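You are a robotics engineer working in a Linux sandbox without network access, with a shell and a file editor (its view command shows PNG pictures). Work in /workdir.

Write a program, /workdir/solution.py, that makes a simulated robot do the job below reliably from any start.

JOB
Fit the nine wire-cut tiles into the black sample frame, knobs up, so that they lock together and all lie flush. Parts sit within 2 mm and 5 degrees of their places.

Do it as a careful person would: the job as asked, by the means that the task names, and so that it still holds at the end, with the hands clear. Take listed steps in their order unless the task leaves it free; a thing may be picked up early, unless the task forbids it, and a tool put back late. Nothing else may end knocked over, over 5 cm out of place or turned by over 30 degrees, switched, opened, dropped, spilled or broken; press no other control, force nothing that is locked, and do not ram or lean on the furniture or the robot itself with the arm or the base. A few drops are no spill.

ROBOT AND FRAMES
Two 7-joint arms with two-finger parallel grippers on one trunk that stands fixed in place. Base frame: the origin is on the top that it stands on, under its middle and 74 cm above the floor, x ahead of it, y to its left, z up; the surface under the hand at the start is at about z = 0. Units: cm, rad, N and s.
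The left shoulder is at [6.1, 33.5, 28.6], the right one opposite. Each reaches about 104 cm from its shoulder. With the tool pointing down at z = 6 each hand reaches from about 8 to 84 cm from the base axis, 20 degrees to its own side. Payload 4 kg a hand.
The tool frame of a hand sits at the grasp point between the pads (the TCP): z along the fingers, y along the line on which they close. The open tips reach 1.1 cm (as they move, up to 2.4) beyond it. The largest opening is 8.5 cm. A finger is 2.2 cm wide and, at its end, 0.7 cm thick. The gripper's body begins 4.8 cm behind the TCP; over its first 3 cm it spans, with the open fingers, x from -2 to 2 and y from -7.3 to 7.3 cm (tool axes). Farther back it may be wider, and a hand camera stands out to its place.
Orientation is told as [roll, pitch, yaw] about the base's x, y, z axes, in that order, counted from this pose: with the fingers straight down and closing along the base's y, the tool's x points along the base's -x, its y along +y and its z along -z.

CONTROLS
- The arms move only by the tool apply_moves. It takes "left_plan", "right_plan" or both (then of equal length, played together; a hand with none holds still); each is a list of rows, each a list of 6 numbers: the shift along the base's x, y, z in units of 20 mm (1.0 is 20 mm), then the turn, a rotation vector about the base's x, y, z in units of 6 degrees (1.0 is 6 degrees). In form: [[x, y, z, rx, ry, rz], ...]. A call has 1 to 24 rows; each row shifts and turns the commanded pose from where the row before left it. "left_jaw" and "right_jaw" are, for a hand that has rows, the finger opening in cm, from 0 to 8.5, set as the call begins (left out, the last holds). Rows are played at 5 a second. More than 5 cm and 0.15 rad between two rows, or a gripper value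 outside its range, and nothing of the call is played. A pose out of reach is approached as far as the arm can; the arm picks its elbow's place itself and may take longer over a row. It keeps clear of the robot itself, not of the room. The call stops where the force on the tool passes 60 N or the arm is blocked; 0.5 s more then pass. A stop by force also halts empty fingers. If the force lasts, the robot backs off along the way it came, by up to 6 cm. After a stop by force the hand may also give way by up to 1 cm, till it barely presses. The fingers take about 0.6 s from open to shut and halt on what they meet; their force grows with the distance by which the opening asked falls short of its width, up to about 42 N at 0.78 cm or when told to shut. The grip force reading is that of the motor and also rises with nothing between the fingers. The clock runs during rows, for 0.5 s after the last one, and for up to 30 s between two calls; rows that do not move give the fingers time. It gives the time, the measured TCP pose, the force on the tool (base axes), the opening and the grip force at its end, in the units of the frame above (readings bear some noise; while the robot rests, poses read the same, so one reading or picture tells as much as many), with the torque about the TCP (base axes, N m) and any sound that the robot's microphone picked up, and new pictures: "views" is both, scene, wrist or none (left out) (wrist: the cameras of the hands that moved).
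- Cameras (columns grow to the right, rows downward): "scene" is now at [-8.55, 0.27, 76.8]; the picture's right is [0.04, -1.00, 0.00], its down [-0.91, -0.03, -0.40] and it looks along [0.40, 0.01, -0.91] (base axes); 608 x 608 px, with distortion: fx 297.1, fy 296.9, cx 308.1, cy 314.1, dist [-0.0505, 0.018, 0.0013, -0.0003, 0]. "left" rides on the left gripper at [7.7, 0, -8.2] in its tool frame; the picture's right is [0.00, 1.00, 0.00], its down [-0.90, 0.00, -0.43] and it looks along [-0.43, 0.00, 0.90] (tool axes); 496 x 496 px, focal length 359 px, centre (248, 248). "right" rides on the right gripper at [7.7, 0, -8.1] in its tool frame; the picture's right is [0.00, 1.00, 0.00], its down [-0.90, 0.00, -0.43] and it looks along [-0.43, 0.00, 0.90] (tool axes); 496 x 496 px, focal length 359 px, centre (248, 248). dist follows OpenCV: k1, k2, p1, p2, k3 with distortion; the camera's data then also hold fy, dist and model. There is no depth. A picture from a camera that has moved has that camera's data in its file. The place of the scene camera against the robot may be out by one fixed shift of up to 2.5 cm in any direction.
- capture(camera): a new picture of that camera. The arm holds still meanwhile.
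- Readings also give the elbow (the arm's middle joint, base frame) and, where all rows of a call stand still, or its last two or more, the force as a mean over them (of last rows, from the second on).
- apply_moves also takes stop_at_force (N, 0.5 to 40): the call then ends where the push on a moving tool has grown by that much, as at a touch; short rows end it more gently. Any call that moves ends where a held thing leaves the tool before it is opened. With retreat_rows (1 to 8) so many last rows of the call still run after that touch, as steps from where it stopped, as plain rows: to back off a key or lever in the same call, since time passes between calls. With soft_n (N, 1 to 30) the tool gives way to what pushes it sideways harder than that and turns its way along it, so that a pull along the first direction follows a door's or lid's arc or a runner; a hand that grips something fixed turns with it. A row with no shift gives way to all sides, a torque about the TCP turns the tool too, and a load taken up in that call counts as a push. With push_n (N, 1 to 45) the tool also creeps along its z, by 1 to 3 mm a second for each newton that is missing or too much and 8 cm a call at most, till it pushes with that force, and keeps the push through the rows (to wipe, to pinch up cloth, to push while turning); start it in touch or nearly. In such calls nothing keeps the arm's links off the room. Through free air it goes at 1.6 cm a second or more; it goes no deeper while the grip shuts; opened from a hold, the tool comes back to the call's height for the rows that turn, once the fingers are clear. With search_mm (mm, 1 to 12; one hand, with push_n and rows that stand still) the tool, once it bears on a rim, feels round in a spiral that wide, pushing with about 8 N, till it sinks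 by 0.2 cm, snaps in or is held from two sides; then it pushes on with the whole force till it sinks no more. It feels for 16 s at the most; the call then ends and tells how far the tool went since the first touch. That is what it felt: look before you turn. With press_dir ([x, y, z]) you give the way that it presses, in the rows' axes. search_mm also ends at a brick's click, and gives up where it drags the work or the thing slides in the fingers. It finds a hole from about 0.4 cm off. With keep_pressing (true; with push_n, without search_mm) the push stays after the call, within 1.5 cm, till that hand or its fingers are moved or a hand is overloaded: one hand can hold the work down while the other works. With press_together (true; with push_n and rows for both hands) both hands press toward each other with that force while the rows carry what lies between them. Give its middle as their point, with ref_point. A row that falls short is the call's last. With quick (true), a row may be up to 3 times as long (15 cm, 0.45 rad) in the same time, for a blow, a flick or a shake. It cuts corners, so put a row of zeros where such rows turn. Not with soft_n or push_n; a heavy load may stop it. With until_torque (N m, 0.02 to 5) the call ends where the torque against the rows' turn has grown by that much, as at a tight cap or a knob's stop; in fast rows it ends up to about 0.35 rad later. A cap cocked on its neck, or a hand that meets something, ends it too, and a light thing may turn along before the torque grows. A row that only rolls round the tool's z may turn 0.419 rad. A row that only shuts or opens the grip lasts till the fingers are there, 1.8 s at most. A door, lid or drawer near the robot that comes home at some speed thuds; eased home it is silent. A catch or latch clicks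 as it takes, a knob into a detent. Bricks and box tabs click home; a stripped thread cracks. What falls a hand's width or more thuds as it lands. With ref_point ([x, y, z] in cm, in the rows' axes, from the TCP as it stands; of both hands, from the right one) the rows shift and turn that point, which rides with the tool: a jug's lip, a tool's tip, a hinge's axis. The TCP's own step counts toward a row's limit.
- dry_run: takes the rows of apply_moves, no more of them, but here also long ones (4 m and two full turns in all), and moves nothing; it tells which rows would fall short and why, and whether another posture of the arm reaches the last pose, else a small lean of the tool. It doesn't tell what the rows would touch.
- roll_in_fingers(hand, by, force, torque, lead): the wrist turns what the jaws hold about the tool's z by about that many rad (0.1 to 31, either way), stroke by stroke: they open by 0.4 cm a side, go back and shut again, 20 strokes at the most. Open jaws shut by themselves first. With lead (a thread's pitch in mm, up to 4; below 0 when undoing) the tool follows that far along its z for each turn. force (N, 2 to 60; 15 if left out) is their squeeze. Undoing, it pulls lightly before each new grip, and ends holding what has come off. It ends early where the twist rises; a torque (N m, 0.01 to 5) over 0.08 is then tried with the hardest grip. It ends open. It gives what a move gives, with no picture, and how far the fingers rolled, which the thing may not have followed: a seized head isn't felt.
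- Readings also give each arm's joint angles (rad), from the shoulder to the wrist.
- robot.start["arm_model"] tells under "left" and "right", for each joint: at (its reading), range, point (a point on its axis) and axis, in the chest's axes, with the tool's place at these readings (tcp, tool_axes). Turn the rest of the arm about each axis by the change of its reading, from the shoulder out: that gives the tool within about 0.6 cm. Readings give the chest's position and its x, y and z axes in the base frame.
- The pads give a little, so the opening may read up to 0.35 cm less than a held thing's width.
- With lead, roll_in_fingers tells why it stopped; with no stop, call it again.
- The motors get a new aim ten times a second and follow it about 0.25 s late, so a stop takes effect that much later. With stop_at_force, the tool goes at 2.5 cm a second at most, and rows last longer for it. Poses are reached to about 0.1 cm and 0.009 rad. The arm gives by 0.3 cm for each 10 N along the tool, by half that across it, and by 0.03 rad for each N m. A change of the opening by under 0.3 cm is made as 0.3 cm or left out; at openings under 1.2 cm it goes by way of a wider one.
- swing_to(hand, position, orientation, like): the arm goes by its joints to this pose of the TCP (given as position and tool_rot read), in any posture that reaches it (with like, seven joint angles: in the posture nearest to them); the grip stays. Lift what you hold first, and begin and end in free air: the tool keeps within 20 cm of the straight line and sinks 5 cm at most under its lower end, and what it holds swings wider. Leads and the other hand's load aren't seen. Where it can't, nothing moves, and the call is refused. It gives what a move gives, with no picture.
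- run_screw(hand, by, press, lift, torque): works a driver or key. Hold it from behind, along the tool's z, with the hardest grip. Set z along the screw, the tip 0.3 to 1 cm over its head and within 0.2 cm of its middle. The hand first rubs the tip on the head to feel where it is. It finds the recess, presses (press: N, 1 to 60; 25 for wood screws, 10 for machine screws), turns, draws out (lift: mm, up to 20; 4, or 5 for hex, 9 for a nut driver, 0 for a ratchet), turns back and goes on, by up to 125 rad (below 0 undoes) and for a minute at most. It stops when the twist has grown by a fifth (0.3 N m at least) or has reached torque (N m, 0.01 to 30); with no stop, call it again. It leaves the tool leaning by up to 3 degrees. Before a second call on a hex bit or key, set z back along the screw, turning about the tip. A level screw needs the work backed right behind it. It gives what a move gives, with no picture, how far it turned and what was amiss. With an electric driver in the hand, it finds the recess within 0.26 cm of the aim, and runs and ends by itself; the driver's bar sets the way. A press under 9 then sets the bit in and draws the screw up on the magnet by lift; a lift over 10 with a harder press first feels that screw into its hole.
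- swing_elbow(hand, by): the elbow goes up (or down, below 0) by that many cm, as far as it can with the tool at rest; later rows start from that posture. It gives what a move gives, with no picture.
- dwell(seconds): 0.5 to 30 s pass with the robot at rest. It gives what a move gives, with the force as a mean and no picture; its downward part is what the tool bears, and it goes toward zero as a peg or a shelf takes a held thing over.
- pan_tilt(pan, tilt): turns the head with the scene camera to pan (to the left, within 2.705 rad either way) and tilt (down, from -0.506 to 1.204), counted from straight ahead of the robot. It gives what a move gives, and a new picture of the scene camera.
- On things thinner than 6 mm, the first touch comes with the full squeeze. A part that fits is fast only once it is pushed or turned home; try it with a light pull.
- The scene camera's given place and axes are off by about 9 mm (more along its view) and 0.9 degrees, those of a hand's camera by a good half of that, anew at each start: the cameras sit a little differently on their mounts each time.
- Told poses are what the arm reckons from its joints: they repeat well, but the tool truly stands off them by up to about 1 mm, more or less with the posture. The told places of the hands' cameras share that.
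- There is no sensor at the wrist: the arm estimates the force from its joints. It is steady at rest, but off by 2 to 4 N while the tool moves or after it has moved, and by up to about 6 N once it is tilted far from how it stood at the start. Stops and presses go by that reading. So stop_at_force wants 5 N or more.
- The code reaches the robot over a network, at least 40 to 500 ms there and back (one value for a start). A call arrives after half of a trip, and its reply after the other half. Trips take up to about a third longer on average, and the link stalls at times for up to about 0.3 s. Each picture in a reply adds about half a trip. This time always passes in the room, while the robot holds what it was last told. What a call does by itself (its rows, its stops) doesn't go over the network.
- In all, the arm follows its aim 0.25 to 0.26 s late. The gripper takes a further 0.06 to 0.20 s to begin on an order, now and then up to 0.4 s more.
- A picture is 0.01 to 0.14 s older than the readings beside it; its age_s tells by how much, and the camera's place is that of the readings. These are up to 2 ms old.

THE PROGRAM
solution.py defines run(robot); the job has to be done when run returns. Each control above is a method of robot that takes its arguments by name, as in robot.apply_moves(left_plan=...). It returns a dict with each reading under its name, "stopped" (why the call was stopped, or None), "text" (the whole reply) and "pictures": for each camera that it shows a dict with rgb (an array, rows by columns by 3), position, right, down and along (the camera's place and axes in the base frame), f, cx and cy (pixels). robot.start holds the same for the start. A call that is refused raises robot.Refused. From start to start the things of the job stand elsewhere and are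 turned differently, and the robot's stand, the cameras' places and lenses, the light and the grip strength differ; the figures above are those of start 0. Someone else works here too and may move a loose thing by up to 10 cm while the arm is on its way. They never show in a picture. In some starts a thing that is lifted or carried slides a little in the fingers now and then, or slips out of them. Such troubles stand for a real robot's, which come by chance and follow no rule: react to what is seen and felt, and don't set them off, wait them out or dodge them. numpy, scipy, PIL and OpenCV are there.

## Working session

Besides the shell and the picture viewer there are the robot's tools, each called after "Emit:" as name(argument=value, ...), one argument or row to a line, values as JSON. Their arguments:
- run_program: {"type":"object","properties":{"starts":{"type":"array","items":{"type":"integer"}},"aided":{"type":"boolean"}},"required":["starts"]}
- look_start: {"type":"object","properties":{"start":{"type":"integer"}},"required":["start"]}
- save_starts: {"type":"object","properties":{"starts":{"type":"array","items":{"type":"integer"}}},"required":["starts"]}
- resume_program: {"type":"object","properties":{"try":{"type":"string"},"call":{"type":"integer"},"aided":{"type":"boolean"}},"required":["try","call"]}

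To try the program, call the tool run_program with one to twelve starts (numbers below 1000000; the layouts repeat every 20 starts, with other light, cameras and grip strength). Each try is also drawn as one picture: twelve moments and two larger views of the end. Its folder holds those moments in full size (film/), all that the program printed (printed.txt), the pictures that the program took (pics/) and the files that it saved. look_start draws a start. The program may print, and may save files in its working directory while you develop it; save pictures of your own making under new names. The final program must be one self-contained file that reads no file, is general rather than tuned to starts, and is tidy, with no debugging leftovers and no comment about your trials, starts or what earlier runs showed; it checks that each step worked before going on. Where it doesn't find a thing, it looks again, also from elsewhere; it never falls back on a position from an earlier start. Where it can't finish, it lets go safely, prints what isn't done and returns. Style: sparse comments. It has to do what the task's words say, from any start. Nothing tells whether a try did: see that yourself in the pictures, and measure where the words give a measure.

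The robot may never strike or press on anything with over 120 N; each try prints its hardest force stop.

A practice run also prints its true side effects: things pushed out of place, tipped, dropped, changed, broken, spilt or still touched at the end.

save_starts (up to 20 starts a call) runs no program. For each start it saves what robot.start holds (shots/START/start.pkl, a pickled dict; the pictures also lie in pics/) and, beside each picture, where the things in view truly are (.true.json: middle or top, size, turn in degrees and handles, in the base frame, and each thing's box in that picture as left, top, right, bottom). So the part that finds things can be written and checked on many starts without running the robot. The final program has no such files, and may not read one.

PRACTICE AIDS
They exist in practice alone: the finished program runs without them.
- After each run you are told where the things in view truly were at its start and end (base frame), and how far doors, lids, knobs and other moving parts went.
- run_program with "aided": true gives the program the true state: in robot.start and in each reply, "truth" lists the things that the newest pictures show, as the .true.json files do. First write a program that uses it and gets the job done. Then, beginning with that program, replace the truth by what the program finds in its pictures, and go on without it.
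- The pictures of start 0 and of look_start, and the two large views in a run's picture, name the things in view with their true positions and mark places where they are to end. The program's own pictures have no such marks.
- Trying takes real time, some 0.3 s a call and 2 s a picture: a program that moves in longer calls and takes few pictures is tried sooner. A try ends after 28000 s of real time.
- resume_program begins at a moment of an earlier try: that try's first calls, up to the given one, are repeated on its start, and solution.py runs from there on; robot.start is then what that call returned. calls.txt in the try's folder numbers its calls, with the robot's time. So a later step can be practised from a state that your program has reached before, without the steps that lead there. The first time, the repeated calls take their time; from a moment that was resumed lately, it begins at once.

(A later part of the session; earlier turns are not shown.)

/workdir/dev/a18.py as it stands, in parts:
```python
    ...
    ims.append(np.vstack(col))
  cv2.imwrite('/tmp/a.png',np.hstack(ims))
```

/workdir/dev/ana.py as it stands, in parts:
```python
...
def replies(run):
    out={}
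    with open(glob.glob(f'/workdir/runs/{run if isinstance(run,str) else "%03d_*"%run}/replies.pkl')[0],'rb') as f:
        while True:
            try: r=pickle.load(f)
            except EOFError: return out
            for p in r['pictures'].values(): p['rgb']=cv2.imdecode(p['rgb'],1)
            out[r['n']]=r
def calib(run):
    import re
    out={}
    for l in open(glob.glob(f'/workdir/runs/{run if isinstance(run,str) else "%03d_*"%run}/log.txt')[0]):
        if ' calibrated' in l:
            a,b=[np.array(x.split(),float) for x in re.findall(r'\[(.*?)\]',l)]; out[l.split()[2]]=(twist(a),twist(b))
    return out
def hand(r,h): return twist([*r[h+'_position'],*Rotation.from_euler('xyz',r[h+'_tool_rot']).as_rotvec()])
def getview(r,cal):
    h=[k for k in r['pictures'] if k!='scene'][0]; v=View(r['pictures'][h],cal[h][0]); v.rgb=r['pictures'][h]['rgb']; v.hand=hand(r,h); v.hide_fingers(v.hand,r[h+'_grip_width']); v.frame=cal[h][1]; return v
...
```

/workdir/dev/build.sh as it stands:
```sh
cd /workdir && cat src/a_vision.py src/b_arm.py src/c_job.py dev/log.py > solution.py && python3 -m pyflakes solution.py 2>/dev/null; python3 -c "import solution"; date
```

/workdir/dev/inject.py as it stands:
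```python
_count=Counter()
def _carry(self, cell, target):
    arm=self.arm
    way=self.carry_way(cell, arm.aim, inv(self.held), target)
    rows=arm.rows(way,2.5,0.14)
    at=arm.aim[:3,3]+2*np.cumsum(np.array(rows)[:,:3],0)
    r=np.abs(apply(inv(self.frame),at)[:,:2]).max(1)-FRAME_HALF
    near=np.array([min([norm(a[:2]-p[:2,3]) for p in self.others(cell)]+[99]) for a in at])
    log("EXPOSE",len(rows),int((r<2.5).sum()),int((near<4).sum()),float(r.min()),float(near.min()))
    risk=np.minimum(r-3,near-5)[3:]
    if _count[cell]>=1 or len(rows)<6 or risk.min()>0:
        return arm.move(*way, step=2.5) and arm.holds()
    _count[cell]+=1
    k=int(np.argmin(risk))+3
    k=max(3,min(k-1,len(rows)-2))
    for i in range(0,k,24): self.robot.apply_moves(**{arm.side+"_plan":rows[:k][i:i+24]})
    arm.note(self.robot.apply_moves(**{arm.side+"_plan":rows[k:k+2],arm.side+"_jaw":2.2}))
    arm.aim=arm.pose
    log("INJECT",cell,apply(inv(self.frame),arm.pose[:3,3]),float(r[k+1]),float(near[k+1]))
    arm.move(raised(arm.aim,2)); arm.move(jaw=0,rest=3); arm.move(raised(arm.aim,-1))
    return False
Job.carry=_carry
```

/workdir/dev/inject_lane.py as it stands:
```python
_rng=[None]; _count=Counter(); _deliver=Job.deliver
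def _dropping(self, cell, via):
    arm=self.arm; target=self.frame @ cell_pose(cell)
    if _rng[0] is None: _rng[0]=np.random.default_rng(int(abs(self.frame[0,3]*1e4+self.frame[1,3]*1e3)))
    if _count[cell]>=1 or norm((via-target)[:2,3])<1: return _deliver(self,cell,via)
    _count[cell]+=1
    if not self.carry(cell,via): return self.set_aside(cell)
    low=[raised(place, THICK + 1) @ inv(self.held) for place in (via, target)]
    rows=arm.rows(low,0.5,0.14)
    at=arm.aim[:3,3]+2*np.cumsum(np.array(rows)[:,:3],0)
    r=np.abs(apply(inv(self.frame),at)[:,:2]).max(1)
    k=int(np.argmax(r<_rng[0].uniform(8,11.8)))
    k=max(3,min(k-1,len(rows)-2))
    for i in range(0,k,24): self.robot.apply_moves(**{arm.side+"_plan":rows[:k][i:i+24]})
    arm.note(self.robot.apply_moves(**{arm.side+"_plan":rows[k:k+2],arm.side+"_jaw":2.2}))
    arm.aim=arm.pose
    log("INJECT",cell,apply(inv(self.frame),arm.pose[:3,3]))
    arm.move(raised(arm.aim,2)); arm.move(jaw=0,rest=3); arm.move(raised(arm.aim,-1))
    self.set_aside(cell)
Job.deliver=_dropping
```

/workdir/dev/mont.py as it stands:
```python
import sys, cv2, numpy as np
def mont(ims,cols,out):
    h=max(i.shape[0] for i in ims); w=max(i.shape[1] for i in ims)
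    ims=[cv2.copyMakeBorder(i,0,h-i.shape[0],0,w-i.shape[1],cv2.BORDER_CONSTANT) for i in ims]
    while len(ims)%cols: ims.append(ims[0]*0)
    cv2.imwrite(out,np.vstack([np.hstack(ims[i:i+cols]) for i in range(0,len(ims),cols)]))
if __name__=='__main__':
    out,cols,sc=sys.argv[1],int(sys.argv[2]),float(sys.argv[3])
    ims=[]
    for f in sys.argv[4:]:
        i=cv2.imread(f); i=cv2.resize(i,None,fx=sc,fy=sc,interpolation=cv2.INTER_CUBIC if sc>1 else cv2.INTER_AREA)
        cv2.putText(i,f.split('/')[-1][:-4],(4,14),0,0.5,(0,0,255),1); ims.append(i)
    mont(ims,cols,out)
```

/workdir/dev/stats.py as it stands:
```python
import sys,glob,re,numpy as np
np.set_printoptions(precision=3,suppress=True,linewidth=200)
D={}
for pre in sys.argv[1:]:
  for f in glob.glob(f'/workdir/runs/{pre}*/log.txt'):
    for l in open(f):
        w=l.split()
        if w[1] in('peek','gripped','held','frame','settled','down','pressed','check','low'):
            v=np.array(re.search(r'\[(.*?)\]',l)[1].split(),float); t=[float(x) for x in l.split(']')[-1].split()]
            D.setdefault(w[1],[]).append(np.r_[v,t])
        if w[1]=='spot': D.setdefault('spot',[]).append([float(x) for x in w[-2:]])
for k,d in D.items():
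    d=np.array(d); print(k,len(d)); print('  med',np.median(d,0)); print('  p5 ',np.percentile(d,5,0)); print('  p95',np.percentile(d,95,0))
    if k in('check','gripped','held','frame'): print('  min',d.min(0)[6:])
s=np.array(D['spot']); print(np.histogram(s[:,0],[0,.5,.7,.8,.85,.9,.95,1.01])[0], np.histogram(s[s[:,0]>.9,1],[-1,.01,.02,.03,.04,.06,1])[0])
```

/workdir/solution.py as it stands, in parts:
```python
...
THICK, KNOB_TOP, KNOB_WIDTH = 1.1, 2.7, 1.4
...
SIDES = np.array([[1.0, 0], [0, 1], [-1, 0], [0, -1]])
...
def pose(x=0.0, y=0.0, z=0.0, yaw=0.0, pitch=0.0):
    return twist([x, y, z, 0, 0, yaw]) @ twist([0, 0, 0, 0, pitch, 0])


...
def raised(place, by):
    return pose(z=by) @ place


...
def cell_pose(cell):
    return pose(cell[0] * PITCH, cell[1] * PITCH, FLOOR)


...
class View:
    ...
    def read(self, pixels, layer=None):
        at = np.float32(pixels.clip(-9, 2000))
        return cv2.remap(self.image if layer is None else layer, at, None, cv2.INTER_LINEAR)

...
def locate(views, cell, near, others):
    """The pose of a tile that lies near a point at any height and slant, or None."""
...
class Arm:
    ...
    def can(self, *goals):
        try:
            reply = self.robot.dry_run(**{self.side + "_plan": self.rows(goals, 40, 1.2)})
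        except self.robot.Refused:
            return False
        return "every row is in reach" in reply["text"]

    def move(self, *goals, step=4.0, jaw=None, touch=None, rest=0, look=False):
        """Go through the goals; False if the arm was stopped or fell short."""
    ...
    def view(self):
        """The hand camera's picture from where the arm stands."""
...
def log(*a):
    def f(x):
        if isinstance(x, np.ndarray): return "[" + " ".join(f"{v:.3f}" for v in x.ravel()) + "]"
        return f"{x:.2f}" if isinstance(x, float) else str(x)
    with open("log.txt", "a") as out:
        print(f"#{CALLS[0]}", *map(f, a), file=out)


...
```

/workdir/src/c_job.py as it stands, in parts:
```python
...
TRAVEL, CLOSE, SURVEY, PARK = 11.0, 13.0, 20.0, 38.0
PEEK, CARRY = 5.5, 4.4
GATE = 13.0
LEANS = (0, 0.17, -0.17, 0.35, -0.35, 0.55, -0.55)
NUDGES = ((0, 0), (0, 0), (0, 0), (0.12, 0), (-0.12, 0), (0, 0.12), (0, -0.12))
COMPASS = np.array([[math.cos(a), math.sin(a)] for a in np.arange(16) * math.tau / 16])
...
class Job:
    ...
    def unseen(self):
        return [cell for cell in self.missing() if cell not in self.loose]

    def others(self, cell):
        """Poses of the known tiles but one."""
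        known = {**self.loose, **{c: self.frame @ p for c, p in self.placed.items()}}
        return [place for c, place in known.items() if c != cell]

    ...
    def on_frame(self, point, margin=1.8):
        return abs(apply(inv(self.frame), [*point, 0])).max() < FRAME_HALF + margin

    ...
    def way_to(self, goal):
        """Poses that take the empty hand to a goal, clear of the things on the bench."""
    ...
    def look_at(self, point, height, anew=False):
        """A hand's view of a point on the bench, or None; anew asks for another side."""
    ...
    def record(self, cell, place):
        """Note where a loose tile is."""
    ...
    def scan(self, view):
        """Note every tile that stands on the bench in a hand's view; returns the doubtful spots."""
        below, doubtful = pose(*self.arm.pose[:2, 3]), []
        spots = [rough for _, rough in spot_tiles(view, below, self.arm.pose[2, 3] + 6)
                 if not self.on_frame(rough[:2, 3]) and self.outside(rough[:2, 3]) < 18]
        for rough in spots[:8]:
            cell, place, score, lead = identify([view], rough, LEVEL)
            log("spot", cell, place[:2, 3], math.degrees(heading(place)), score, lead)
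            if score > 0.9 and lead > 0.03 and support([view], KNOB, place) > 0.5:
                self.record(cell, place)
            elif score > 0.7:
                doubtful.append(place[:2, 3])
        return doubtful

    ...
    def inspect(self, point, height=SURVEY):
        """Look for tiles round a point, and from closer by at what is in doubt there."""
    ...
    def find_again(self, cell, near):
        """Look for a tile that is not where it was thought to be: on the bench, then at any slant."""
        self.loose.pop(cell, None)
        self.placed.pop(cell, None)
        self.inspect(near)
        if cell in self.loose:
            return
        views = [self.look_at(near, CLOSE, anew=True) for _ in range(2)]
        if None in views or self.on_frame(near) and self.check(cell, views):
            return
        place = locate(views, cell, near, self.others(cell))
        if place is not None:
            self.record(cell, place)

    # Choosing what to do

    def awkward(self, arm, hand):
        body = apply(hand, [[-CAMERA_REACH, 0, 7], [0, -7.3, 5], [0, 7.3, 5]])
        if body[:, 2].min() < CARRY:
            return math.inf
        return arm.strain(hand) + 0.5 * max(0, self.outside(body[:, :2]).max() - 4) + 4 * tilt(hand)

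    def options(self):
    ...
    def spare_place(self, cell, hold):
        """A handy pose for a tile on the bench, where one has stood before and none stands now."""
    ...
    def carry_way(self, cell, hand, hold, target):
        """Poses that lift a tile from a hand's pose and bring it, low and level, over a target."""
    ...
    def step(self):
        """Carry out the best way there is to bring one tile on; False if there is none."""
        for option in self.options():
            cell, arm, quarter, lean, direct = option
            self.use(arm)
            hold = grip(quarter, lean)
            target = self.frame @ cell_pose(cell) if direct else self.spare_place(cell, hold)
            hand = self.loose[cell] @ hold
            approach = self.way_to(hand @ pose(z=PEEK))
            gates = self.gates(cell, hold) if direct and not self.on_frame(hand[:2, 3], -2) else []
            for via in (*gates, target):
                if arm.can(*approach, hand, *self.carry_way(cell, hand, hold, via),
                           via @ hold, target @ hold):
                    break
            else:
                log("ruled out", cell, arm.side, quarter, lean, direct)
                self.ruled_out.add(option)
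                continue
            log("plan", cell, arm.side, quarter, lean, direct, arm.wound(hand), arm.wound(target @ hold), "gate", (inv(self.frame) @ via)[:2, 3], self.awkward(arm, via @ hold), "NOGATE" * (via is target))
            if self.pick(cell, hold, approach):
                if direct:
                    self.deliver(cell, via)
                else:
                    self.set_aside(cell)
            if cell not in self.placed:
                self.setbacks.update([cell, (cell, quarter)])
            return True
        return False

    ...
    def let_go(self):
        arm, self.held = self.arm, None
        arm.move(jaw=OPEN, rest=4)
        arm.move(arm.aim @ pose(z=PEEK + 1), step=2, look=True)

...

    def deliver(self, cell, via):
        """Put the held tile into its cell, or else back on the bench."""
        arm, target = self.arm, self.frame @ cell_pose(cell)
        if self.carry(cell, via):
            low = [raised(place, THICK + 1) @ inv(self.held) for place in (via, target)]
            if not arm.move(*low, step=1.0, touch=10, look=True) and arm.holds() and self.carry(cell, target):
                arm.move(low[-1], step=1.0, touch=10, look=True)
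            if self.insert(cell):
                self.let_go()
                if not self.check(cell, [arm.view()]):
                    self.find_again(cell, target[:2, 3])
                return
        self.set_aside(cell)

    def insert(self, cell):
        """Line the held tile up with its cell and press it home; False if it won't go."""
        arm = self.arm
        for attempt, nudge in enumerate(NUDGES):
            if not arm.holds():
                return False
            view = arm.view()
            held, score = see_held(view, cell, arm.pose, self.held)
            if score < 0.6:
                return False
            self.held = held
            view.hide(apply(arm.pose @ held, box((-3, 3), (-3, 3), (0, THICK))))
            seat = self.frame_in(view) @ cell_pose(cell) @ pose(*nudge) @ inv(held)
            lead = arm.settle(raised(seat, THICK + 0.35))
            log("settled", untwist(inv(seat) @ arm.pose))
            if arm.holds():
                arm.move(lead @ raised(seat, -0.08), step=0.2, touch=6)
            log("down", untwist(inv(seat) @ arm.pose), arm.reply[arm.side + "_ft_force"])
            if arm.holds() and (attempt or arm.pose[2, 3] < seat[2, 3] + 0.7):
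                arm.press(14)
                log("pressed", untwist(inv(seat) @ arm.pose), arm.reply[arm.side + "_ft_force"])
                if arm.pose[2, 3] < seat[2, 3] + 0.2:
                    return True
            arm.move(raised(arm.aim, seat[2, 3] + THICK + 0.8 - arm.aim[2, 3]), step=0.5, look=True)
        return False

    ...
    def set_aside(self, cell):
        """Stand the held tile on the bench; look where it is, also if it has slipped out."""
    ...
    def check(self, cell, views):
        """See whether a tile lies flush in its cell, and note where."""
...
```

```bash
cd /workdir; sh dev/build.sh; for r in runs/014*; do echo == $r; grep -E "INJECT|locate|NOGATE|ruled|failed|left the|out of reach|blocked" $r/log.txt | cut -c1-140; done; cat runs/014*/log.txt | grep EXPOSE | awk '{n+=$3; a+=$4; b+=$5} END {print n,a,b}'; python3 dev/stats.py 014
```

```text
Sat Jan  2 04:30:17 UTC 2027
== runs/014_start0
#83 INJECT (-1, -1) [-10.561 11.647 7.990] 2.78 12.84
#177 INJECT (1, 1) [-11.441 11.727 8.280] 2.73 10.14
== runs/014_start10
#148 ruled out (1, -1) left 3 0 True
#151 ruled out (1, -1) left 2 0 True
#154 ruled out (1, -1) left 1 0 True
#177 INJECT (1, 0) [11.132 10.773 8.030] 2.29 9.25
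#209 INJECT (-1, -1) [10.691 -11.555 8.200] 2.87 9.72
== runs/014_start16
#70 INJECT (1, 1) [10.142 -11.808 8.190] 2.86 15.47
#101 INJECT (-1, 1) [-4.428 12.981 8.100] 4.19 4.56
#153 INJECT (0, -1) [-10.816 11.740 7.920] 2.88 9.63
== runs/014_start18
#48 pick failed None 0.00
#56 locate (0, 0) 0.92 [32.247 -27.488 -0.095 0.033]
#63 INJECT (-1, -1) [8.763 -7.823 8.170] 0.00 5.52
#172 INJECT (-1, 1) [10.125 11.868 8.010] 2.93 9.46
#219 INJECT (1, 0) [11.788 11.531 8.250] 2.92 10.38
== runs/014_start4
#55 INJECT (-1, 1) [-11.122 -11.221 8.170] 2.31 10.09
#98 pick failed None 0.00
#121 INJECT (-1, -1) [-11.765 11.265 8.240] 2.90 13.39
#164 INJECT (1, 0) [11.662 -11.666 7.890] 2.74 10.19
#236 INJECT (0, 1) [-10.084 11.087 8.150] 2.31 8.82
== runs/014_start5
#75 INJECT (1, 1) [-9.996 12.849 8.190] 3.92 4.77
#106 INJECT (-1, 1) [-10.760 -10.868 7.960] 2.04 6.02
1278 16 0
low 36
  med [ 0.009  0.01  -0.084 -0.003  0.     0.     0.855]
  p5  [-0.064 -0.068 -0.145 -0.013 -0.006 -0.004  0.75 ]
  p95 [0.061 0.097 0.009 0.004 0.008 0.005 0.962]
spot 137
  med [0.99 0.1 ]
  p5  [0.45 0.01]
  p95 [1.   0.15]
peek 73
  med [ 0.003 -0.039 -0.03   0.     0.     0.001  0.99   0.13 ]
  p5  [-0.166 -0.14  -0.08  -0.001 -0.002 -0.003  0.96   0.086]
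  p95 [0.109 0.098 0.026 0.001 0.001 0.006 1.    0.16 ]
gripped 70
  med [ 0.014 -0.014  0.013  0.     0.     0.001  0.93 ]
  p5  [-0.082 -0.068 -0.084 -0.005 -0.005 -0.004  0.855]
  p95 [0.083 0.076 0.127 0.005 0.005 0.007 0.98 ]
  min [0.77]
held 66
  med [-0.009 -0.003  0.015  0.     0.001  0.     0.915]
  p5  [-0.056 -0.045 -0.006 -0.002 -0.002 -0.005  0.843]
  p95 [0.025 0.046 0.04  0.002 0.004 0.005 0.97 ]
  min [0.79]
frame 228
  med [-0.02  -0.024 -0.002  0.001 -0.001  0.     0.895]
  p5  [-0.095 -0.08  -0.027 -0.003 -0.004 -0.003  0.7  ]
  p95 [0.091 0.112 0.024 0.004 0.002 0.008 0.98 ]
  min [0.58]
settled 66
  med [0.007 0.003 1.455 0.001 0.    0.   ]
  p5  [-0.04  -0.059  1.386 -0.005 -0.005 -0.006]
  p95 [0.06  0.055 1.516 0.005 0.004 0.005]
down 66
  med [ 0.002  0.011 -0.011  0.     0.    -0.001]
  p5  [-0.069 -0.058 -0.073 -0.005 -0.004 -0.006]
  p95 [0.056 0.058 1.059 0.005 0.004 0.004]
pressed 57
  med [-0.001  0.003 -0.037  0.001  0.001 -0.001]
  p5  [-0.064 -0.06  -0.094 -0.003 -0.004 -0.005]
  p95 [0.054 0.056 0.207 0.004 0.005 0.004]
check 162
  med [0.026 0.018 0.    0.    0.    0.001 0.99  0.99 ]
  p5  [-0.056 -0.027 -0.001 -0.001 -0.001 -0.007  0.92   0.901]
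  p95 [0.079 0.064 0.001 0.    0.001 0.007 1.    1.   ]
  min [0.72 0.76]
[  9  15   5   0   1   1 106] [  0   0   0   0   3 104]
```

View /workdir/runs/014_start18/film.png

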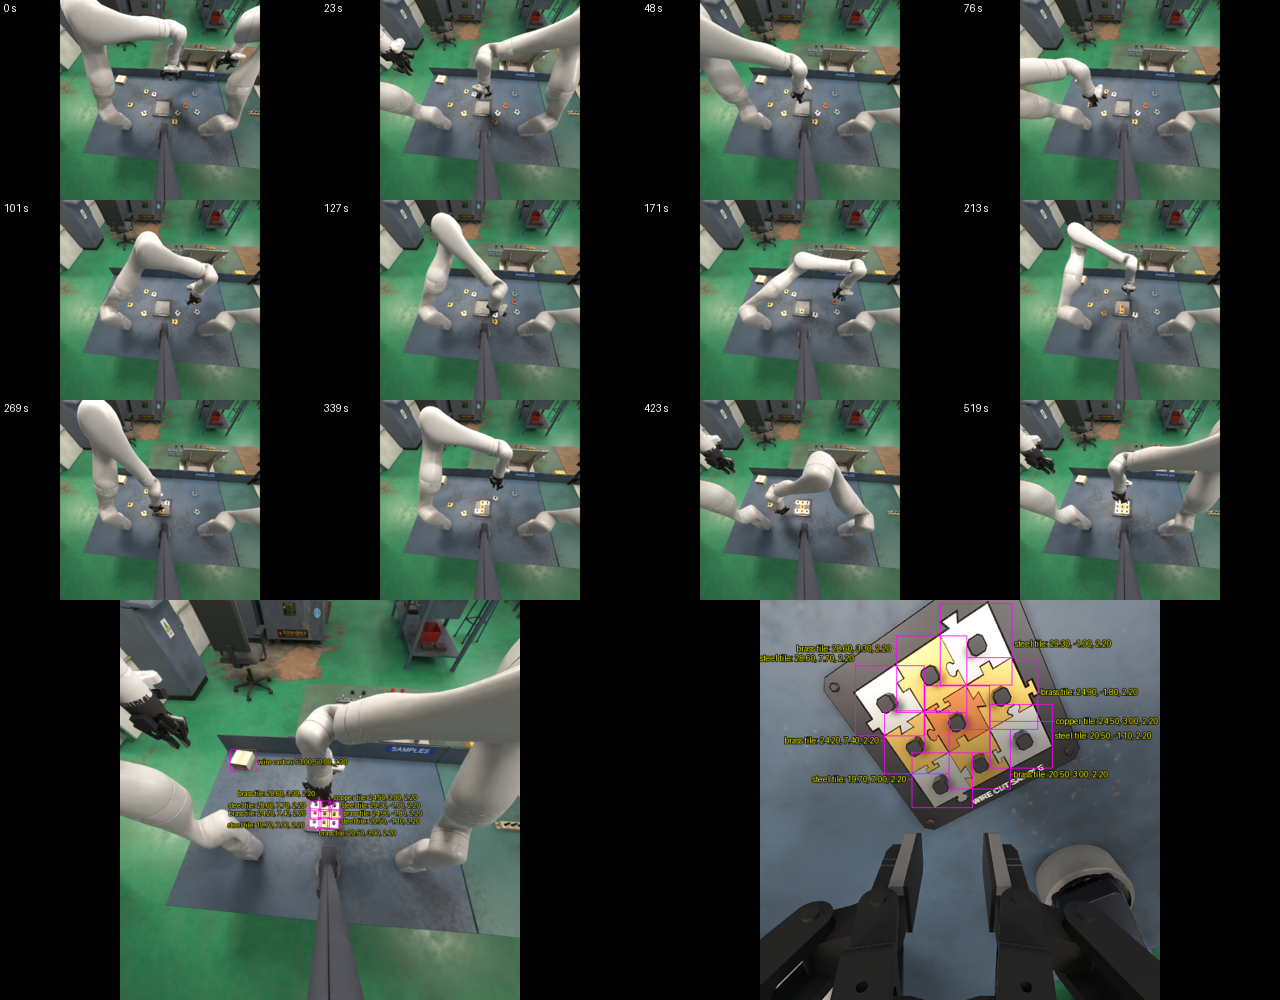

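```bash
cd /workdir; grep -E "^#(3[5-9]|4[0-9]|5[0-9]|6[0-2]) " runs/014_start18/log.txt | cut -c1-170; echo; grep -E "^#(9[0-9]|10[0-9]) " runs/014_start4/log.txt | cut -c1-170; grep -E "^#(14[5-9]|15[0-9]) " runs/014_start10/log.txt | cut -c1-250
cat > dev/a19.py <<'EOF'
from ana import *
def show(run,ns):
    R=replies(run); cal=calib(run)
    return [cv2.resize(getview(R[k],cal).rgb[...,::-1],(300,300),interpolation=cv2.INTER_AREA) for k in sorted(R) if ns[0]<=k<=ns[1] and R[k]['pictures']]
a=show('014_start18',(42,56))[:6]; b=show('014_start4',(92,108))[:6]
pad=lambda l:l+[np.zeros((300,300,3),np.uint8)]*(6-len(l))
cv2.imwrite('/tmp/a.png',np.vstack([np.hstack(pad(a)),np.hstack(pad(b))]))
EOF
cd dev; python3 a19.py
```

```text
#35 spot (0, 1) [40.957 20.547] -97.07 1.00 0.04
#35 spot (1, 1) [38.071 12.182] 1.51 1.00 0.11
#37 spot (-1, -1) [19.992 -11.272] -129.78 1.00 0.12
#37 spot (0, 0) [27.708 -18.554] 171.81 0.99 0.11
#37 spot (0, -1) [11.635 -8.554] 178.90 0.99 0.11
#39 spot (1, -1) [41.623 -28.504] -172.24 1.00 0.10
#39 spot (-1, -1) [20.066 -11.238] -129.67 1.00 0.08
#39 spot (-1, 1) [22.016 -28.970] 56.91 1.00 0.14
#39 spot (0, 0) [27.795 -18.461] 171.95 0.99 0.07
#39 spot (0, -1) [11.752 -8.564] 179.51 0.70 0.02
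#41 spot (1, 0) [17.268 19.170] 111.14 1.00 0.14
#41 spot (-1, 1) [24.780 33.342] -1.35 0.50 0.05
#41 spot (0, -1) [36.866 12.096] 152.28 0.35 0.00
#43 spot (-1, 0) [24.626 33.874] -2.08 0.99 0.14
#43 spot (1, 0) [17.088 19.028] 111.27 1.00 0.14
#44 plan (0, 0) left 3 0 True -0.54 1.02 gate [13.000 0.000] 0.00 
#45 peek (0, 0) (0, 0) [0.099 0.008 -0.030 0.001 0.001 0.001] 0.95 0.07
#48 miss [-0.006 0.165 -0.052 -0.001 -0.002 -0.001]
#48 pick failed None 0.00
#52 spot (-1, -1) [19.990 -11.244] -129.77 1.00 0.09
#52 spot (0, -1) [11.685 -8.545] 179.06 0.99 0.09
#52 spot (0, 0) [32.268 -27.509] 173.54 0.63 0.03
#52 spot (1, -1) [41.506 -28.552] -172.31 0.44 0.02
#54 miss [-0.142 0.099 0.040 -0.000 -0.002 -0.001]
#56 locate (0, 0) 0.92 [32.247 -27.488 -0.095 0.033]
#57 plan (-1, -1) left 2 0 True -1.00 -0.50 gate [-4.410 -13.000] 0.50 
#58 peek (-1, -1) (-1, -1) [0.017 0.055 -0.042 0.000 -0.001 -0.001] 0.98 0.13
#61 gripped 1.41 [0.051 -0.020 -0.014 0.001 0.004 -0.002] 0.87
#61 EXPOSE 13 4 0 0.00 5.52

#90 down [-0.029 0.056 -0.074 -0.003 0.006 -0.002] [-0.3, -1.7, 0.2]
#91 pressed [-0.029 0.046 -0.083 -0.003 0.005 -0.002] [-1.4, 1.0, 11.0]
#93 frame [0.012 -0.009 -0.000 0.000 -0.001 -0.000] 0.81
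#93 check (0, 0) [-0.069 -0.071 -0.001 0.000 0.000 -0.005] 1.00 0.98
#94 plan (0, 1) left 2 0 True 0.32 -0.83 gate [0.000 13.000] 0.00 
#95 peek (0, 1) (0, 1) [0.096 0.013 -0.006 -0.000 -0.001 0.000] 1.00 0.13
#98 pick failed None 0.00
#102 spot (-1, 1) [21.944 9.832] -25.50 1.00 0.12
#102 spot (0, 1) [10.085 10.253] -51.50 1.00 0.08
#102 spot (0, -1) [20.663 23.982] 46.11 1.00 0.10
#103 plan (1, 1) left 2 0 True 0.39 -0.76 gate [13.000 4.410] 0.00 
#104 peek (1, 1) (1, 1) [-0.120 0.106 -0.047 -0.000 -0.001 0.001] 1.00 0.14
#107 gripped 1.40 [0.074 0.004 0.069 -0.000 -0.002 -0.002] 0.95
#107 EXPOSE 10 0 0 4.06 7.96
#109 held [0.008 0.039 0.018 -0.000 0.001 -0.001] 0.93
#109 frame [-0.026 0.012 -0.014 0.001 0.000 0.001] 0.69
#145 frame [-0.041 -0.102 -0.015 0.001 -0.002 0.010] 0.76
#145 check (1, 1) [0.079 0.005 0.001 0.000 0.001 0.004] 0.94 0.94
#146    ! dry_run left hand would fall short: row 4, 5, 6, 7, 8 (row 4: the arm would meet the robot's body; short by 0.6 cm and 0.035 rad; another posture of the arm reaches the last pose)
#147    ! dry_run left hand would fall short: row 4, 5, 6, 7, 8 (row 4: the arm would meet the robot's body; short by 0.6 cm and 0.035 rad; another posture of the arm reaches the last pose)
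#148    ! dry_run left hand would fall short: row 4, 5, 6, 7, 8 (row 4: the arm would meet the robot's body; short by 0.6 cm and 0.035 rad; another posture of the arm reaches the last pose)
#148 ruled out (1, -1) left 3 0 True
#149    ! dry_run left hand would fall short: row 4, 5, 6, 7, 8 (row 4: the arm would meet the robot's body; short by 1.7 cm and 0.017 rad; another posture of the arm reaches the last pose)
#150    ! dry_run left hand would fall short: row 4, 5, 6, 7, 8 (row 4: the arm would meet the robot's body; short by 1.7 cm and 0.017 rad; another posture of the arm reaches the last pose)
#151    ! dry_run left hand would fall short: row 4, 5, 6, 7, 8 (row 4: the arm would meet the robot's body; short by 1.7 cm and 0.017 rad; another posture of the arm reaches the last pose)
#151 ruled out (1, -1) left 2 0 True
#152    ! dry_run left hand would fall short: row 4, 5, 6, 7, 8, 9 (row 4: the arm would meet the robot's body; short by 3.2 cm and 0.122 rad; another posture of the arm reaches the last pose)
#153    ! dry_run left hand would fall short: row 4, 5, 6, 7, 8, 9 (row 4: the arm would meet the robot's body; short by 3.2 cm and 0.122 rad; another posture of the arm reaches the last pose)
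#154    ! dry_run left hand would fall short: row 4, 5, 6, 7, 8, 9 (row 4: the arm would meet the robot's body; short by 3.2 cm and 0.122 rad; another posture of the arm reaches the last pose)
#154 ruled out (1, -1) left 1 0 True
#155 plan (1, -1) left 3 -0.17 True 1.76 0.99 gate [13.000 -4.410] 0.84 
#156 peek (1, -1) (1, -1) [-0.113 0.064 -0.018 -0.000 -0.000 0.005] 1.00 0.14
#159 gripped 1.41 [0.007 -0.071 0.070 -0.004 0.002 0.006] 0.92
#159 EXPOSE 12 0 0 4.12 11.93
```

View /tmp/a.png

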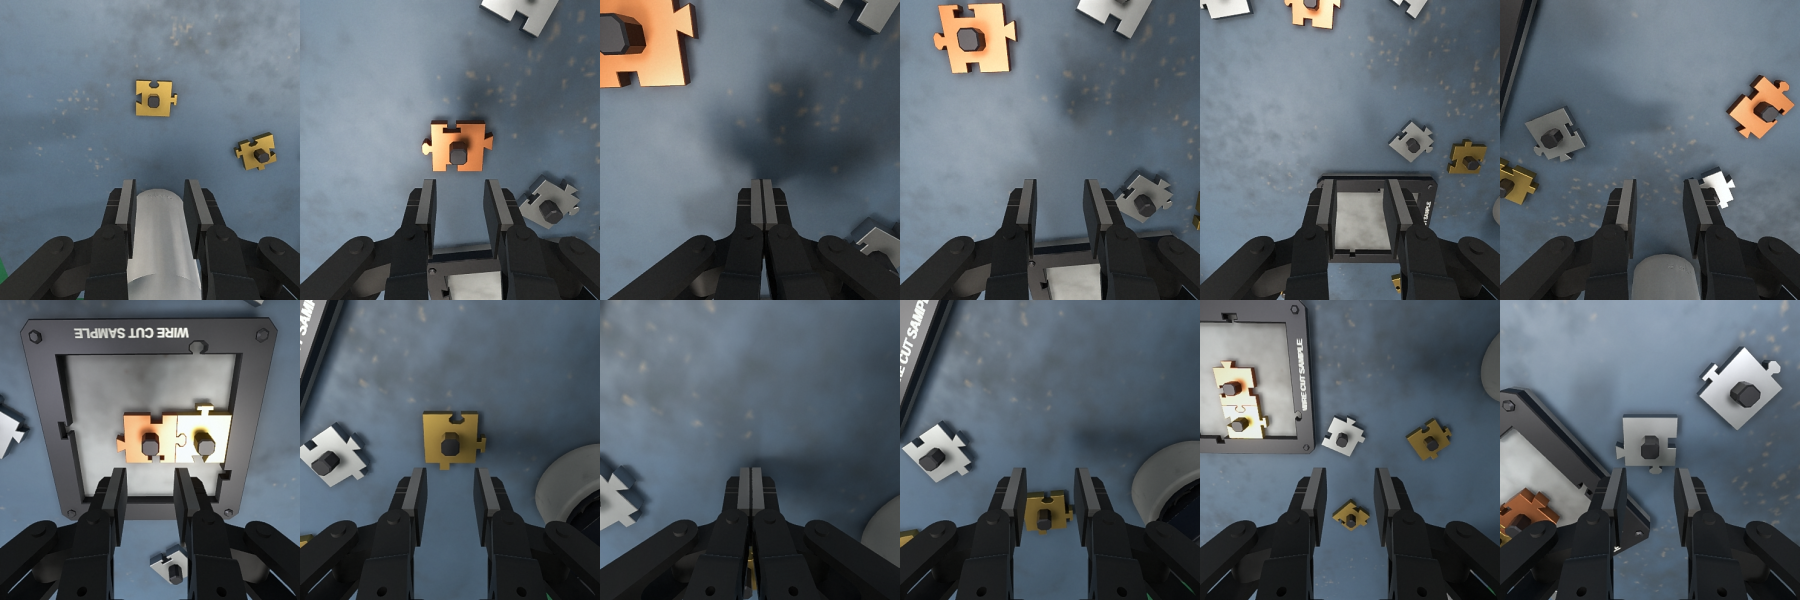

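```bash
cd /workdir; python3 - <<'EOF'
p='src/c_job.py'; s=open(p).read()
def rep(a,b):
    global s
    assert s.count(a)==1,(s.count(a),a)
    s=s.replace(a,b)
def between(a,b,new):
    global s
    i=s.index(a); j=s.index(b,i)
    s=s[:i]+new+s[j:]
rep("elif score > 0.7:","elif score > 0.55:")
between('''        self.inspect(near)
        if cell in self.loose:''','''    # Choosing what to do''','''        self.inspect(near)
        for point in (near, *(near + 8 * SIDES)):
            if cell not in self.unseen():
                return
            views = [self.look_at(point, CLOSE, anew=True) for _ in range(2)]
            if None not in views and not (self.on_frame(point) and self.check(cell, views)):
                place = locate(views, cell, point, self.others(cell))
                if place is not None:
                    self.record(cell, place)

''')
between('''            target = self.frame @ cell_pose(cell) if direct''','''            log("plan"''','''            hand = self.loose[cell] @ hold
            approach = self.way_to(hand @ pose(z=PEEK))
            target = self.frame @ cell_pose(cell) if direct else self.spare_place(cell, hold)
            gates = self.gates(cell, hold) if direct and not self.on_frame(hand[:2, 3], 0) else []
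            for via in (*gates, target):
                carry = self.carry_way(cell, hand, hold, via)
                if arm.can(*approach, hand, *carry, via @ hold, target @ hold):
                    break
            else:
                log("ruled out", cell, arm.side, quarter, lean, direct)
                self.ruled_out.add(option)
                continue
''')
between('''    def deliver(self, cell, via):''','''    def insert(self, cell):''','''    def deliver(self, cell, via):
        """Take the held tile to its cell, low from via on, and put it in, or else set it aside."""
        arm, target = self.arm, self.frame @ cell_pose(cell)
        low = [raised(place, THICK + 1) @ inv(self.held) for place in (via, target)]
        if (self.carry(cell, via) and arm.move(*low, step=1.0, touch=10, look=True)
                and self.insert(cell)):
            self.let_go()
            if not self.check(cell, [arm.view()]):
                self.find_again(cell, target[:2, 3])
        else:
            self.set_aside(cell)

''')
rep('''PEEK, CARRY = 5.5, 4.4
GATE = 13.0
''','''PEEK, CARRY = 5.5, 4.4
# How far from the frame's middle a tile comes down to cross the rim.
GATE = 13.0
''')
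open(p,'w').write(s)
EOF
cp dev/inject.py dev/inject_carry.py
sed -e 's/k=int(np.argmax(r<_rng\[0\].uniform(8,11.8)))/k=int(np.argmax(r<_rng[0].uniform(r[-1]+0.3,8.2)))/' dev/inject_lane.py > dev/inject.py; grep -n uniform dev/inject.py; sh dev/build.sh; cat dev/inject.py >> solution.py; grep -h "force on the tool" runs/01[34]*/log.txt | sed -e 's/.*stopped in row/row/' | cut -c1-8 | sort | uniq -c
```

```text
12:    k=int(np.argmax(r<_rng[0].uniform(r[-1]+0.3,8.2)))
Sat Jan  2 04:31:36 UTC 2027
      1 row 12 (
      1 row 4 (l
      5 row 4 (r
      4 row 5 (l
      5 row 5 (r
      4 row 6 (l
      2 row 6 (r
      8 row 8 (l
      2 row 8 (r
```

Emit:
run_program(
  starts=[21,23,26,29,27,22],
)

```text
start 21: the program ran to its end; ended at 824 s after 378 calls; force stops 0; side effects: none; picture: runs/015_start21/film.png
truly, at the start (base frame, cm): steel tile middle [49.6, 19.1, 1.4], turned -171.0 degrees; brass tile middle [20.9, 9.6, 1.4], turned 111.0 degrees; steel tile middle [18.7, -15.2, 1.4], turned -53.0 degrees; brass tile middle [14.2, 25.3, 1.4], turned -38.0 degrees; copper tile middle [19.8, -2.8, 1.4], turned -9.0 degrees; brass tile middle [54.5, 27.9, 1.4], turned 55.0 degrees; steel tile middle [41.2, -11.4, 1.4], turned -149.0 degrees; brass tile middle [41.5, 35.9, 1.4], turned -24.0 degrees; steel tile middle [52.5, 5.5, 1.4], turned -125.0 degrees
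truly, at the end (base frame, cm): steel tile middle [29.7, 17.1, 2.2], turned -91.0 degrees; brass tile middle [34.1, 17.4, 2.2], turned -90.0 degrees; steel tile middle [38.5, 17.8, 2.2], turned -91.0 degrees; brass tile middle [30.5, 13.0, 2.2], turned -89.0 degrees; copper tile middle [34.5, 13.0, 2.2], turned -90.0 degrees; brass tile middle [38.5, 13.3, 2.2], turned -90.0 degrees; steel tile middle [30.5, 9.0, 2.2], turned -90.0 degrees; brass tile middle [34.8, 8.2, 2.2], turned -90.0 degrees; steel tile middle [39.3, 9.0, 2.2], turned -90.0 degrees
All nine tiles lie flush in the frame.

start 23: the program ran to its end; ended at 789 s after 367 calls; force stops 0; side effects: none; picture: runs/015_start23/film.png
truly, at the start (base frame, cm): steel tile middle [51.0, -5.4, 1.4], turned -45.0 degrees; brass tile middle [20.7, 31.8, 1.4], turned 5.0 degrees; steel tile middle [14.8, -17.6, 1.4], turned -49.0 degrees; brass tile middle [28.2, 22.3, 1.4], turned -11.0 degrees; copper tile middle [27.1, -21.8, 1.4], turned 2.0 degrees; brass tile middle [49.5, 12.6, 1.4], turned -24.0 degrees; steel tile middle [25.7, -11.9, 1.4], turned 52.0 degrees; brass tile middle [32.7, 32.5, 1.4], turned 34.0 degrees; steel tile middle [19.2, 8.2, 1.4], turned 165.0 degrees
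truly, at the end (base frame, cm): steel tile middle [29.7, 7.0, 2.2], turned -90.0 degrees; brass tile middle [34.1, 7.4, 2.2], turned -90.0 degrees; steel tile middle [38.5, 7.7, 2.2], turned -90.0 degrees; brass tile middle [30.4, 3.0, 2.2], turned -90.0 degrees; copper tile middle [34.5, 3.0, 2.2], turned -90.0 degrees; brass tile middle [38.5, 3.3, 2.2], turned -90.0 degrees; steel tile middle [30.5, -1.0, 2.2], turned -90.0 degrees; brass tile middle [34.8, -1.8, 2.2], turned -90.0 degrees; steel tile middle [39.3, -1.0, 2.2], turned -90.0 degrees
All nine tiles lie flush in the frame.

start 26: the program ran to its end; ended at 923 s after 444 calls; force stops 0; side effects: none; picture: runs/015_start26/film.png
truly, at the start (base frame, cm): steel tile middle [41.7, 21.8, 1.4], turned 41.0 degrees; brass tile middle [30.5, 29.5, 1.4], turned 72.0 degrees; steel tile middle [44.0, -4.5, 1.4], turned 65.0 degrees; brass tile middle [22.4, 45.4, 1.4], turned -35.0 degrees; copper tile middle [17.3, -15.9, 1.4], turned 48.0 degrees; brass tile middle [10.0, -4.9, 1.4], turned -30.0 degrees; steel tile middle [22.7, -2.6, 1.4], turned 25.0 degrees; brass tile middle [8.7, 12.9, 1.4], turned -14.0 degrees; steel tile middle [41.0, 5.6, 1.4], turned 179.0 degrees; wire carton middle [53.0, 60.0, 2.3], turned -96.0 degrees; leaflet middle [80.1, -25.0, 13.3], turned 90.0 degrees
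truly, at the end (base frame, cm): steel tile middle [19.7, 17.1, 2.2], turned -90.0 degrees; brass tile middle [24.1, 17.4, 2.2], turned -90.0 degrees; steel tile middle [28.5, 17.8, 2.2], turned -90.0 degrees; brass tile middle [20.4, 13.0, 2.2], turned -90.0 degrees; copper tile middle [24.5, 13.1, 2.2], turned -90.0 degrees; brass tile middle [28.5, 13.3, 2.2], turned -90.0 degrees; steel tile middle [20.5, 9.0, 2.2], turned -90.0 degrees; brass tile middle [24.8, 8.2, 2.2], turned -90.0 degrees; steel tile middle [29.2, 9.0, 2.2], turned -90.0 degrees
All nine tiles lie flush in the frame.

start 29: the program ran to its end; ended at 965 s after 403 calls; force stops 0; side effects: none; picture: runs/015_start29/film.png
truly, at the start (base frame, cm): steel tile middle [52.7, -34.3, 1.4], turned -19.0 degrees; brass tile middle [44.6, 20.6, 1.4], turned 148.0 degrees; steel tile middle [22.4, -32.8, 1.4], turned -86.0 degrees; brass tile middle [17.6, -3.8, 1.4], turned 13.0 degrees; copper tile middle [32.7, -28.2, 1.4], turned 157.0 degrees; brass tile middle [26.0, 16.2, 1.4], turned -165.0 degrees; steel tile middle [56.2, -2.7, 1.4], turned 65.0 degrees; brass tile middle [51.4, 8.4, 1.4], turned 125.0 degrees; steel tile middle [34.0, 36.0, 1.4], turned 34.0 degrees; leaflet middle [90.1, -40.0, 13.3], turned 90.0 degrees
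truly, at the end (base frame, cm): steel tile middle [29.7, 2.1, 2.2], turned -90.0 degrees; brass tile middle [34.1, 2.4, 2.2], turned -90.0 degrees; steel tile middle [38.5, 2.7, 2.2], turned -90.0 degrees; brass tile middle [30.5, -2.0, 2.2], turned -90.0 degrees; copper tile middle [34.5, -1.9, 2.2], turned -90.0 degrees; brass tile middle [38.5, -1.7, 2.2], turned -90.0 degrees; steel tile middle [30.6, -6.1, 2.2], turned -90.0 degrees; brass tile middle [34.9, -6.8, 2.2], turned -90.0 degrees; steel tile middle [39.3, -6.0, 2.2], turned -90.0 degrees
All nine tiles lie flush in the frame.

start 27: the program ran to its end; ended at 806 s after 379 calls; force stops 0; side effects: none; picture: runs/015_start27/film.png
truly, at the start (base frame, cm): steel tile middle [26.2, -24.1, 1.4], turned -4.0 degrees; brass tile middle [32.9, 32.6, 1.4], turned -37.0 degrees; steel tile middle [17.5, -36.6, 1.4], turned -51.0 degrees; brass tile middle [47.6, 10.8, 1.4], turned -12.0 degrees; copper tile middle [39.0, -31.6, 1.4], turned -116.0 degrees; brass tile middle [12.9, 12.8, 1.4], turned -107.0 degrees; steel tile middle [12.5, -13.0, 1.4], turned -105.0 degrees; brass tile middle [45.9, 21.7, 1.4], turned 23.0 degrees; steel tile middle [11.3, 24.3, 1.4], turned 105.0 degrees; leaflet middle [80.1, -40.0, 13.3], turned 90.0 degrees
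truly, at the end (base frame, cm): steel tile middle [19.7, 2.1, 2.2], turned -90.0 degrees; brass tile middle [24.1, 2.4, 2.2], turned -90.0 degrees; steel tile middle [28.6, 2.8, 2.2], turned -91.0 degrees; brass tile middle [20.4, -2.0, 2.2], turned -90.0 degrees; copper tile middle [24.5, -2.0, 2.2], turned -90.0 degrees; brass tile middle [28.5, -1.7, 2.2], turned -90.0 degrees; steel tile middle [20.5, -6.0, 2.2], turned -90.0 degrees; brass tile middle [24.8, -6.8, 2.2], turned -90.0 degrees; steel tile middle [29.2, -6.0, 2.2], turned -90.0 degrees; wire carton middle [53.0, 45.0, 2.3], turned -96.0 degrees
All nine tiles lie flush in the frame.

start 22: the program ran to its end; ended at 757 s after 372 calls; force stops 0; side effects: none; picture: runs/015_start22/film.png
truly, at the start (base frame, cm): steel tile middle [43.3, -7.4, 1.4], turned -161.0 degrees; brass tile middle [10.6, -10.8, 1.4], turned 119.0 degrees; steel tile middle [58.4, -15.0, 1.4], turned 155.0 degrees; brass tile middle [32.5, 25.0, 1.4], turned 77.0 degrees; copper tile middle [62.5, 6.2, 1.4], turned -135.0 degrees; brass tile middle [17.0, 2.4, 1.4], turned -53.0 degrees; steel tile middle [43.2, 20.0, 1.4], turned -10.0 degrees; brass tile middle [19.5, 13.3, 1.4], turned 32.0 degrees; steel tile middle [30.0, -11.3, 1.4], turned 64.0 degrees
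truly, at the end (base frame, cm): steel tile middle [27.9, -0.3, 2.2], turned 0.0 degrees; brass tile middle [27.6, 4.1, 2.2], turned -1.0 degrees; steel tile middle [27.3, 8.6, 2.2], turned -1.0 degrees; brass tile middle [32.0, 0.5, 2.2], turned 0.0 degrees; copper tile middle [31.9, 4.5, 2.2], turned 0.0 degrees; brass tile middle [31.7, 8.5, 2.2], turned 0.0 degrees; steel tile middle [36.0, 0.5, 2.2], turned 0.0 degrees; brass tile middle [36.7, 4.8, 2.2], turned 0.0 degrees; steel tile middle [36.0, 9.3, 2.2], turned 0.0 degrees
All nine tiles lie flush in the frame.
```

```bash
cd /workdir; sh dev/build.sh; cp solution.py dev/good_015.py; for r in runs/015*; do echo == $r $(grep -c INJECT $r/log.txt); grep -E "locate|failed|left the|out of reach|blocked" $r/log.txt | cut -c1-110; done; python3 dev/stats.py 015 | tail -32
```

```text
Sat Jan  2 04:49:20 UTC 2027
== runs/015_start21 9
#73 locate (0, 0) 0.83 [34.538 5.149 1.992 0.036]
#108 locate (-1, -1) 0.85 [30.224 21.029 2.041 0.047]
#144 locate (-1, 0) 0.88 [34.556 20.580 2.010 0.021]
#177 locate (1, 1) 0.87 [42.655 8.470 2.007 0.016]
#209 locate (-1, 1) 0.88 [39.750 17.262 1.861 0.377]
#242 locate (0, 1) 0.82 [39.128 12.965 2.017 0.051]
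#275 locate (1, 0) 0.91 [34.505 7.352 1.873 0.375]
#311 locate (1, -1) 0.82 [30.185 5.230 1.986 0.003]
#361 locate (0, -1) 0.77 [28.276 13.020 2.047 0.019]
== runs/015_start22 9
#69 locate (-1, -1) 0.91 [39.269 0.155 2.013 0.015]
#102 locate (0, 0) 0.95 [36.158 4.404 1.461 0.208]
#134 locate (0, 1) 0.87 [32.269 11.958 1.964 0.013]
#171 locate (1, 0) 0.96 [37.263 4.620 1.385 0.295]
#208 locate (1, 1) 0.95 [38.926 8.706 1.897 0.012]
#240 locate (1, -1) 0.95 [38.537 0.039 1.781 0.353]
#277 locate (0, -1) 0.93 [31.878 -1.038 1.920 0.022]
#314 locate (-1, 1) 0.97 [27.724 10.648 1.891 0.015]
#354 locate (-1, 0) 0.85 [25.250 4.307 1.964 0.010]
== runs/015_start23 9
#66 locate (0, 0) 0.86 [34.290 1.116 0.847 0.017]
#99 locate (1, 1) 0.83 [39.057 -5.206 1.937 0.010]
#132 locate (1, -1) 0.89 [30.099 -4.619 1.948 0.018]
#169 locate (-1, 1) 0.88 [40.000 7.340 1.966 0.389]
#201 locate (0, -1) 0.92 [30.063 9.871 1.904 0.011]
#234 locate (0, 1) 0.93 [40.164 2.858 1.932 0.008]
#270 locate (-1, -1) 0.96 [29.993 9.758 1.904 0.019]
#307 locate (1, 0) 0.88 [34.417 -3.610 1.885 0.004]
#348 locate (-1, 0) 0.90 [34.426 10.551 1.919 0.015]
== runs/015_start26 9
#70 locate (0, 0) 0.93 [30.380 12.942 1.653 0.381]
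#112 locate (1, 1) 0.88 [32.189 8.609 1.977 0.013]
#157 locate (0, 1) 0.90 [29.546 13.049 2.018 0.386]
#209 locate (-1, 0) 0.94 [30.980 17.417 1.937 0.011]
#243 locate (-1, 1) 0.89 [31.078 17.381 1.953 0.016]
#279 locate (1, -1) 0.89 [20.027 5.704 2.016 0.016]
#324 locate (-1, -1) 0.96 [19.870 19.274 1.988 0.009]
#330    ! apply_moves stopped in row 4 (right hand): the held thing left the tool
#339 locate (-1, -1) 0.97 [19.756 19.076 1.950 0.009]
#376 locate (1, 0) 0.96 [24.338 5.106 1.898 0.016]
#426 locate (0, -1) 0.92 [18.386 13.020 2.034 0.019]
== runs/015_start27 8
#66 locate (1, -1) 0.96 [18.943 -6.284 1.572 0.288]
#101 locate (0, 0) 0.93 [24.271 -9.577 1.887 0.012]
#133 locate (0, 1) 0.96 [31.692 -2.151 1.861 0.007]
#166 locate (0, -1) 0.97 [16.852 -2.037 1.943 0.007]
#205 locate (1, 0) 0.92 [31.853 -6.647 1.869 0.005]
#267 locate (-1, -1) 0.96 [16.206 2.598 1.735 0.015]
#328 locate (1, 1) 0.95 [30.177 -6.343 1.785 0.073]
#353    ! apply_moves hardest press of base, trunk or arm so far: 42 N | stopped in row 16 (left hand): the he
== runs/015_start29 7
#54    ! apply_moves stopped in row 18 (right hand): the held thing left the tool
#65    ! apply_moves stopped in row 4 (right hand): the held thing left the tool
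#77    ! apply_moves stopped in row 11 (right hand): the held thing left the tool
#92 locate (0, -1) 0.95 [24.222 -1.687 0.961 0.525]
#112    ! apply_moves stopped in row 18 (right hand): the held thing left the tool
#121 locate (0, 0) 0.88 [34.450 -2.268 1.407 0.330]
#154 locate (0, 1) 0.87 [38.938 5.039 1.831 0.003]
#190 locate (-1, 0) 0.96 [34.749 4.067 1.616 0.400]
#208    ! apply_moves stopped in row 4 (right hand): the held thing left the tool
#234 locate (1, 0) 0.86 [42.496 -6.226 1.889 0.012]
#269 locate (-1, -1) 0.89 [27.769 2.516 1.921 0.008]
#292    ! apply_moves stopped in row 5 (right hand): the held thing left the tool
#335 locate (1, 1) 0.91 [42.644 -6.312 1.870 0.010]
#341    ! apply_moves stopped in row 5 (left hand): the held thing left the tool
#350 locate (1, 1) 0.88 [42.468 -6.145 1.880 0.007]
#386 locate (-1, 1) 0.89 [40.126 2.720 1.866 0.003]
  med [-0.009  0.013  0.012  0.    -0.001 -0.001  0.93 ]
  p5  [-0.093 -0.085 -0.085 -0.012 -0.012 -0.008  0.806]
  p95 [0.074 0.111 0.096 0.017 0.009 0.008 0.98 ]
  min [0.71]
frame 280
  med [-0.009 -0.025  0.003  0.001  0.     0.     0.87 ]
  p5  [-0.079 -0.096 -0.025 -0.001 -0.003 -0.009  0.68 ]
  p95 [0.073 0.08  0.03  0.004 0.002 0.01  0.98 ]
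  min [0.59]
check 218
  med [0.007 0.016 0.    0.    0.    0.001 0.97  0.98 ]
  p5  [-0.071 -0.042 -0.001 -0.001  0.    -0.012  0.177  0.119]
  p95 [0.078 0.083 0.002 0.    0.001 0.011 1.    1.   ]
  min [0.03 0.02]
held 62
  med [-0.007  0.002  0.003  0.     0.001 -0.001  0.93 ]
  p5  [-0.041 -0.037 -0.034 -0.001 -0.004 -0.005  0.85 ]
  p95 [0.041 0.032 0.023 0.001 0.003 0.005 0.969]
  min [0.8]
settled 62
  med [0.005 0.005 1.444 0.    0.001 0.   ]
  p5  [-0.055 -0.052  1.381 -0.005 -0.005 -0.005]
  p95 [0.271 0.083 1.511 0.004 0.005 0.005]
down 62
  med [-0.007 -0.002  0.046  0.     0.001  0.001]
  p5  [-0.067 -0.064 -0.041 -0.006 -0.005 -0.006]
  p95 [0.071 0.05  1.082 0.004 0.006 0.005]
pressed 55
  med [-0.008  0.008 -0.007  0.001  0.003  0.   ]
  p5  [-0.069 -0.063 -0.102 -0.007 -0.004 -0.005]
  p95 [0.063 0.065 0.088 0.006 0.006 0.005]
[ 29  18  14   3   3   4 121] [  0   0   1   0   3 120]
```

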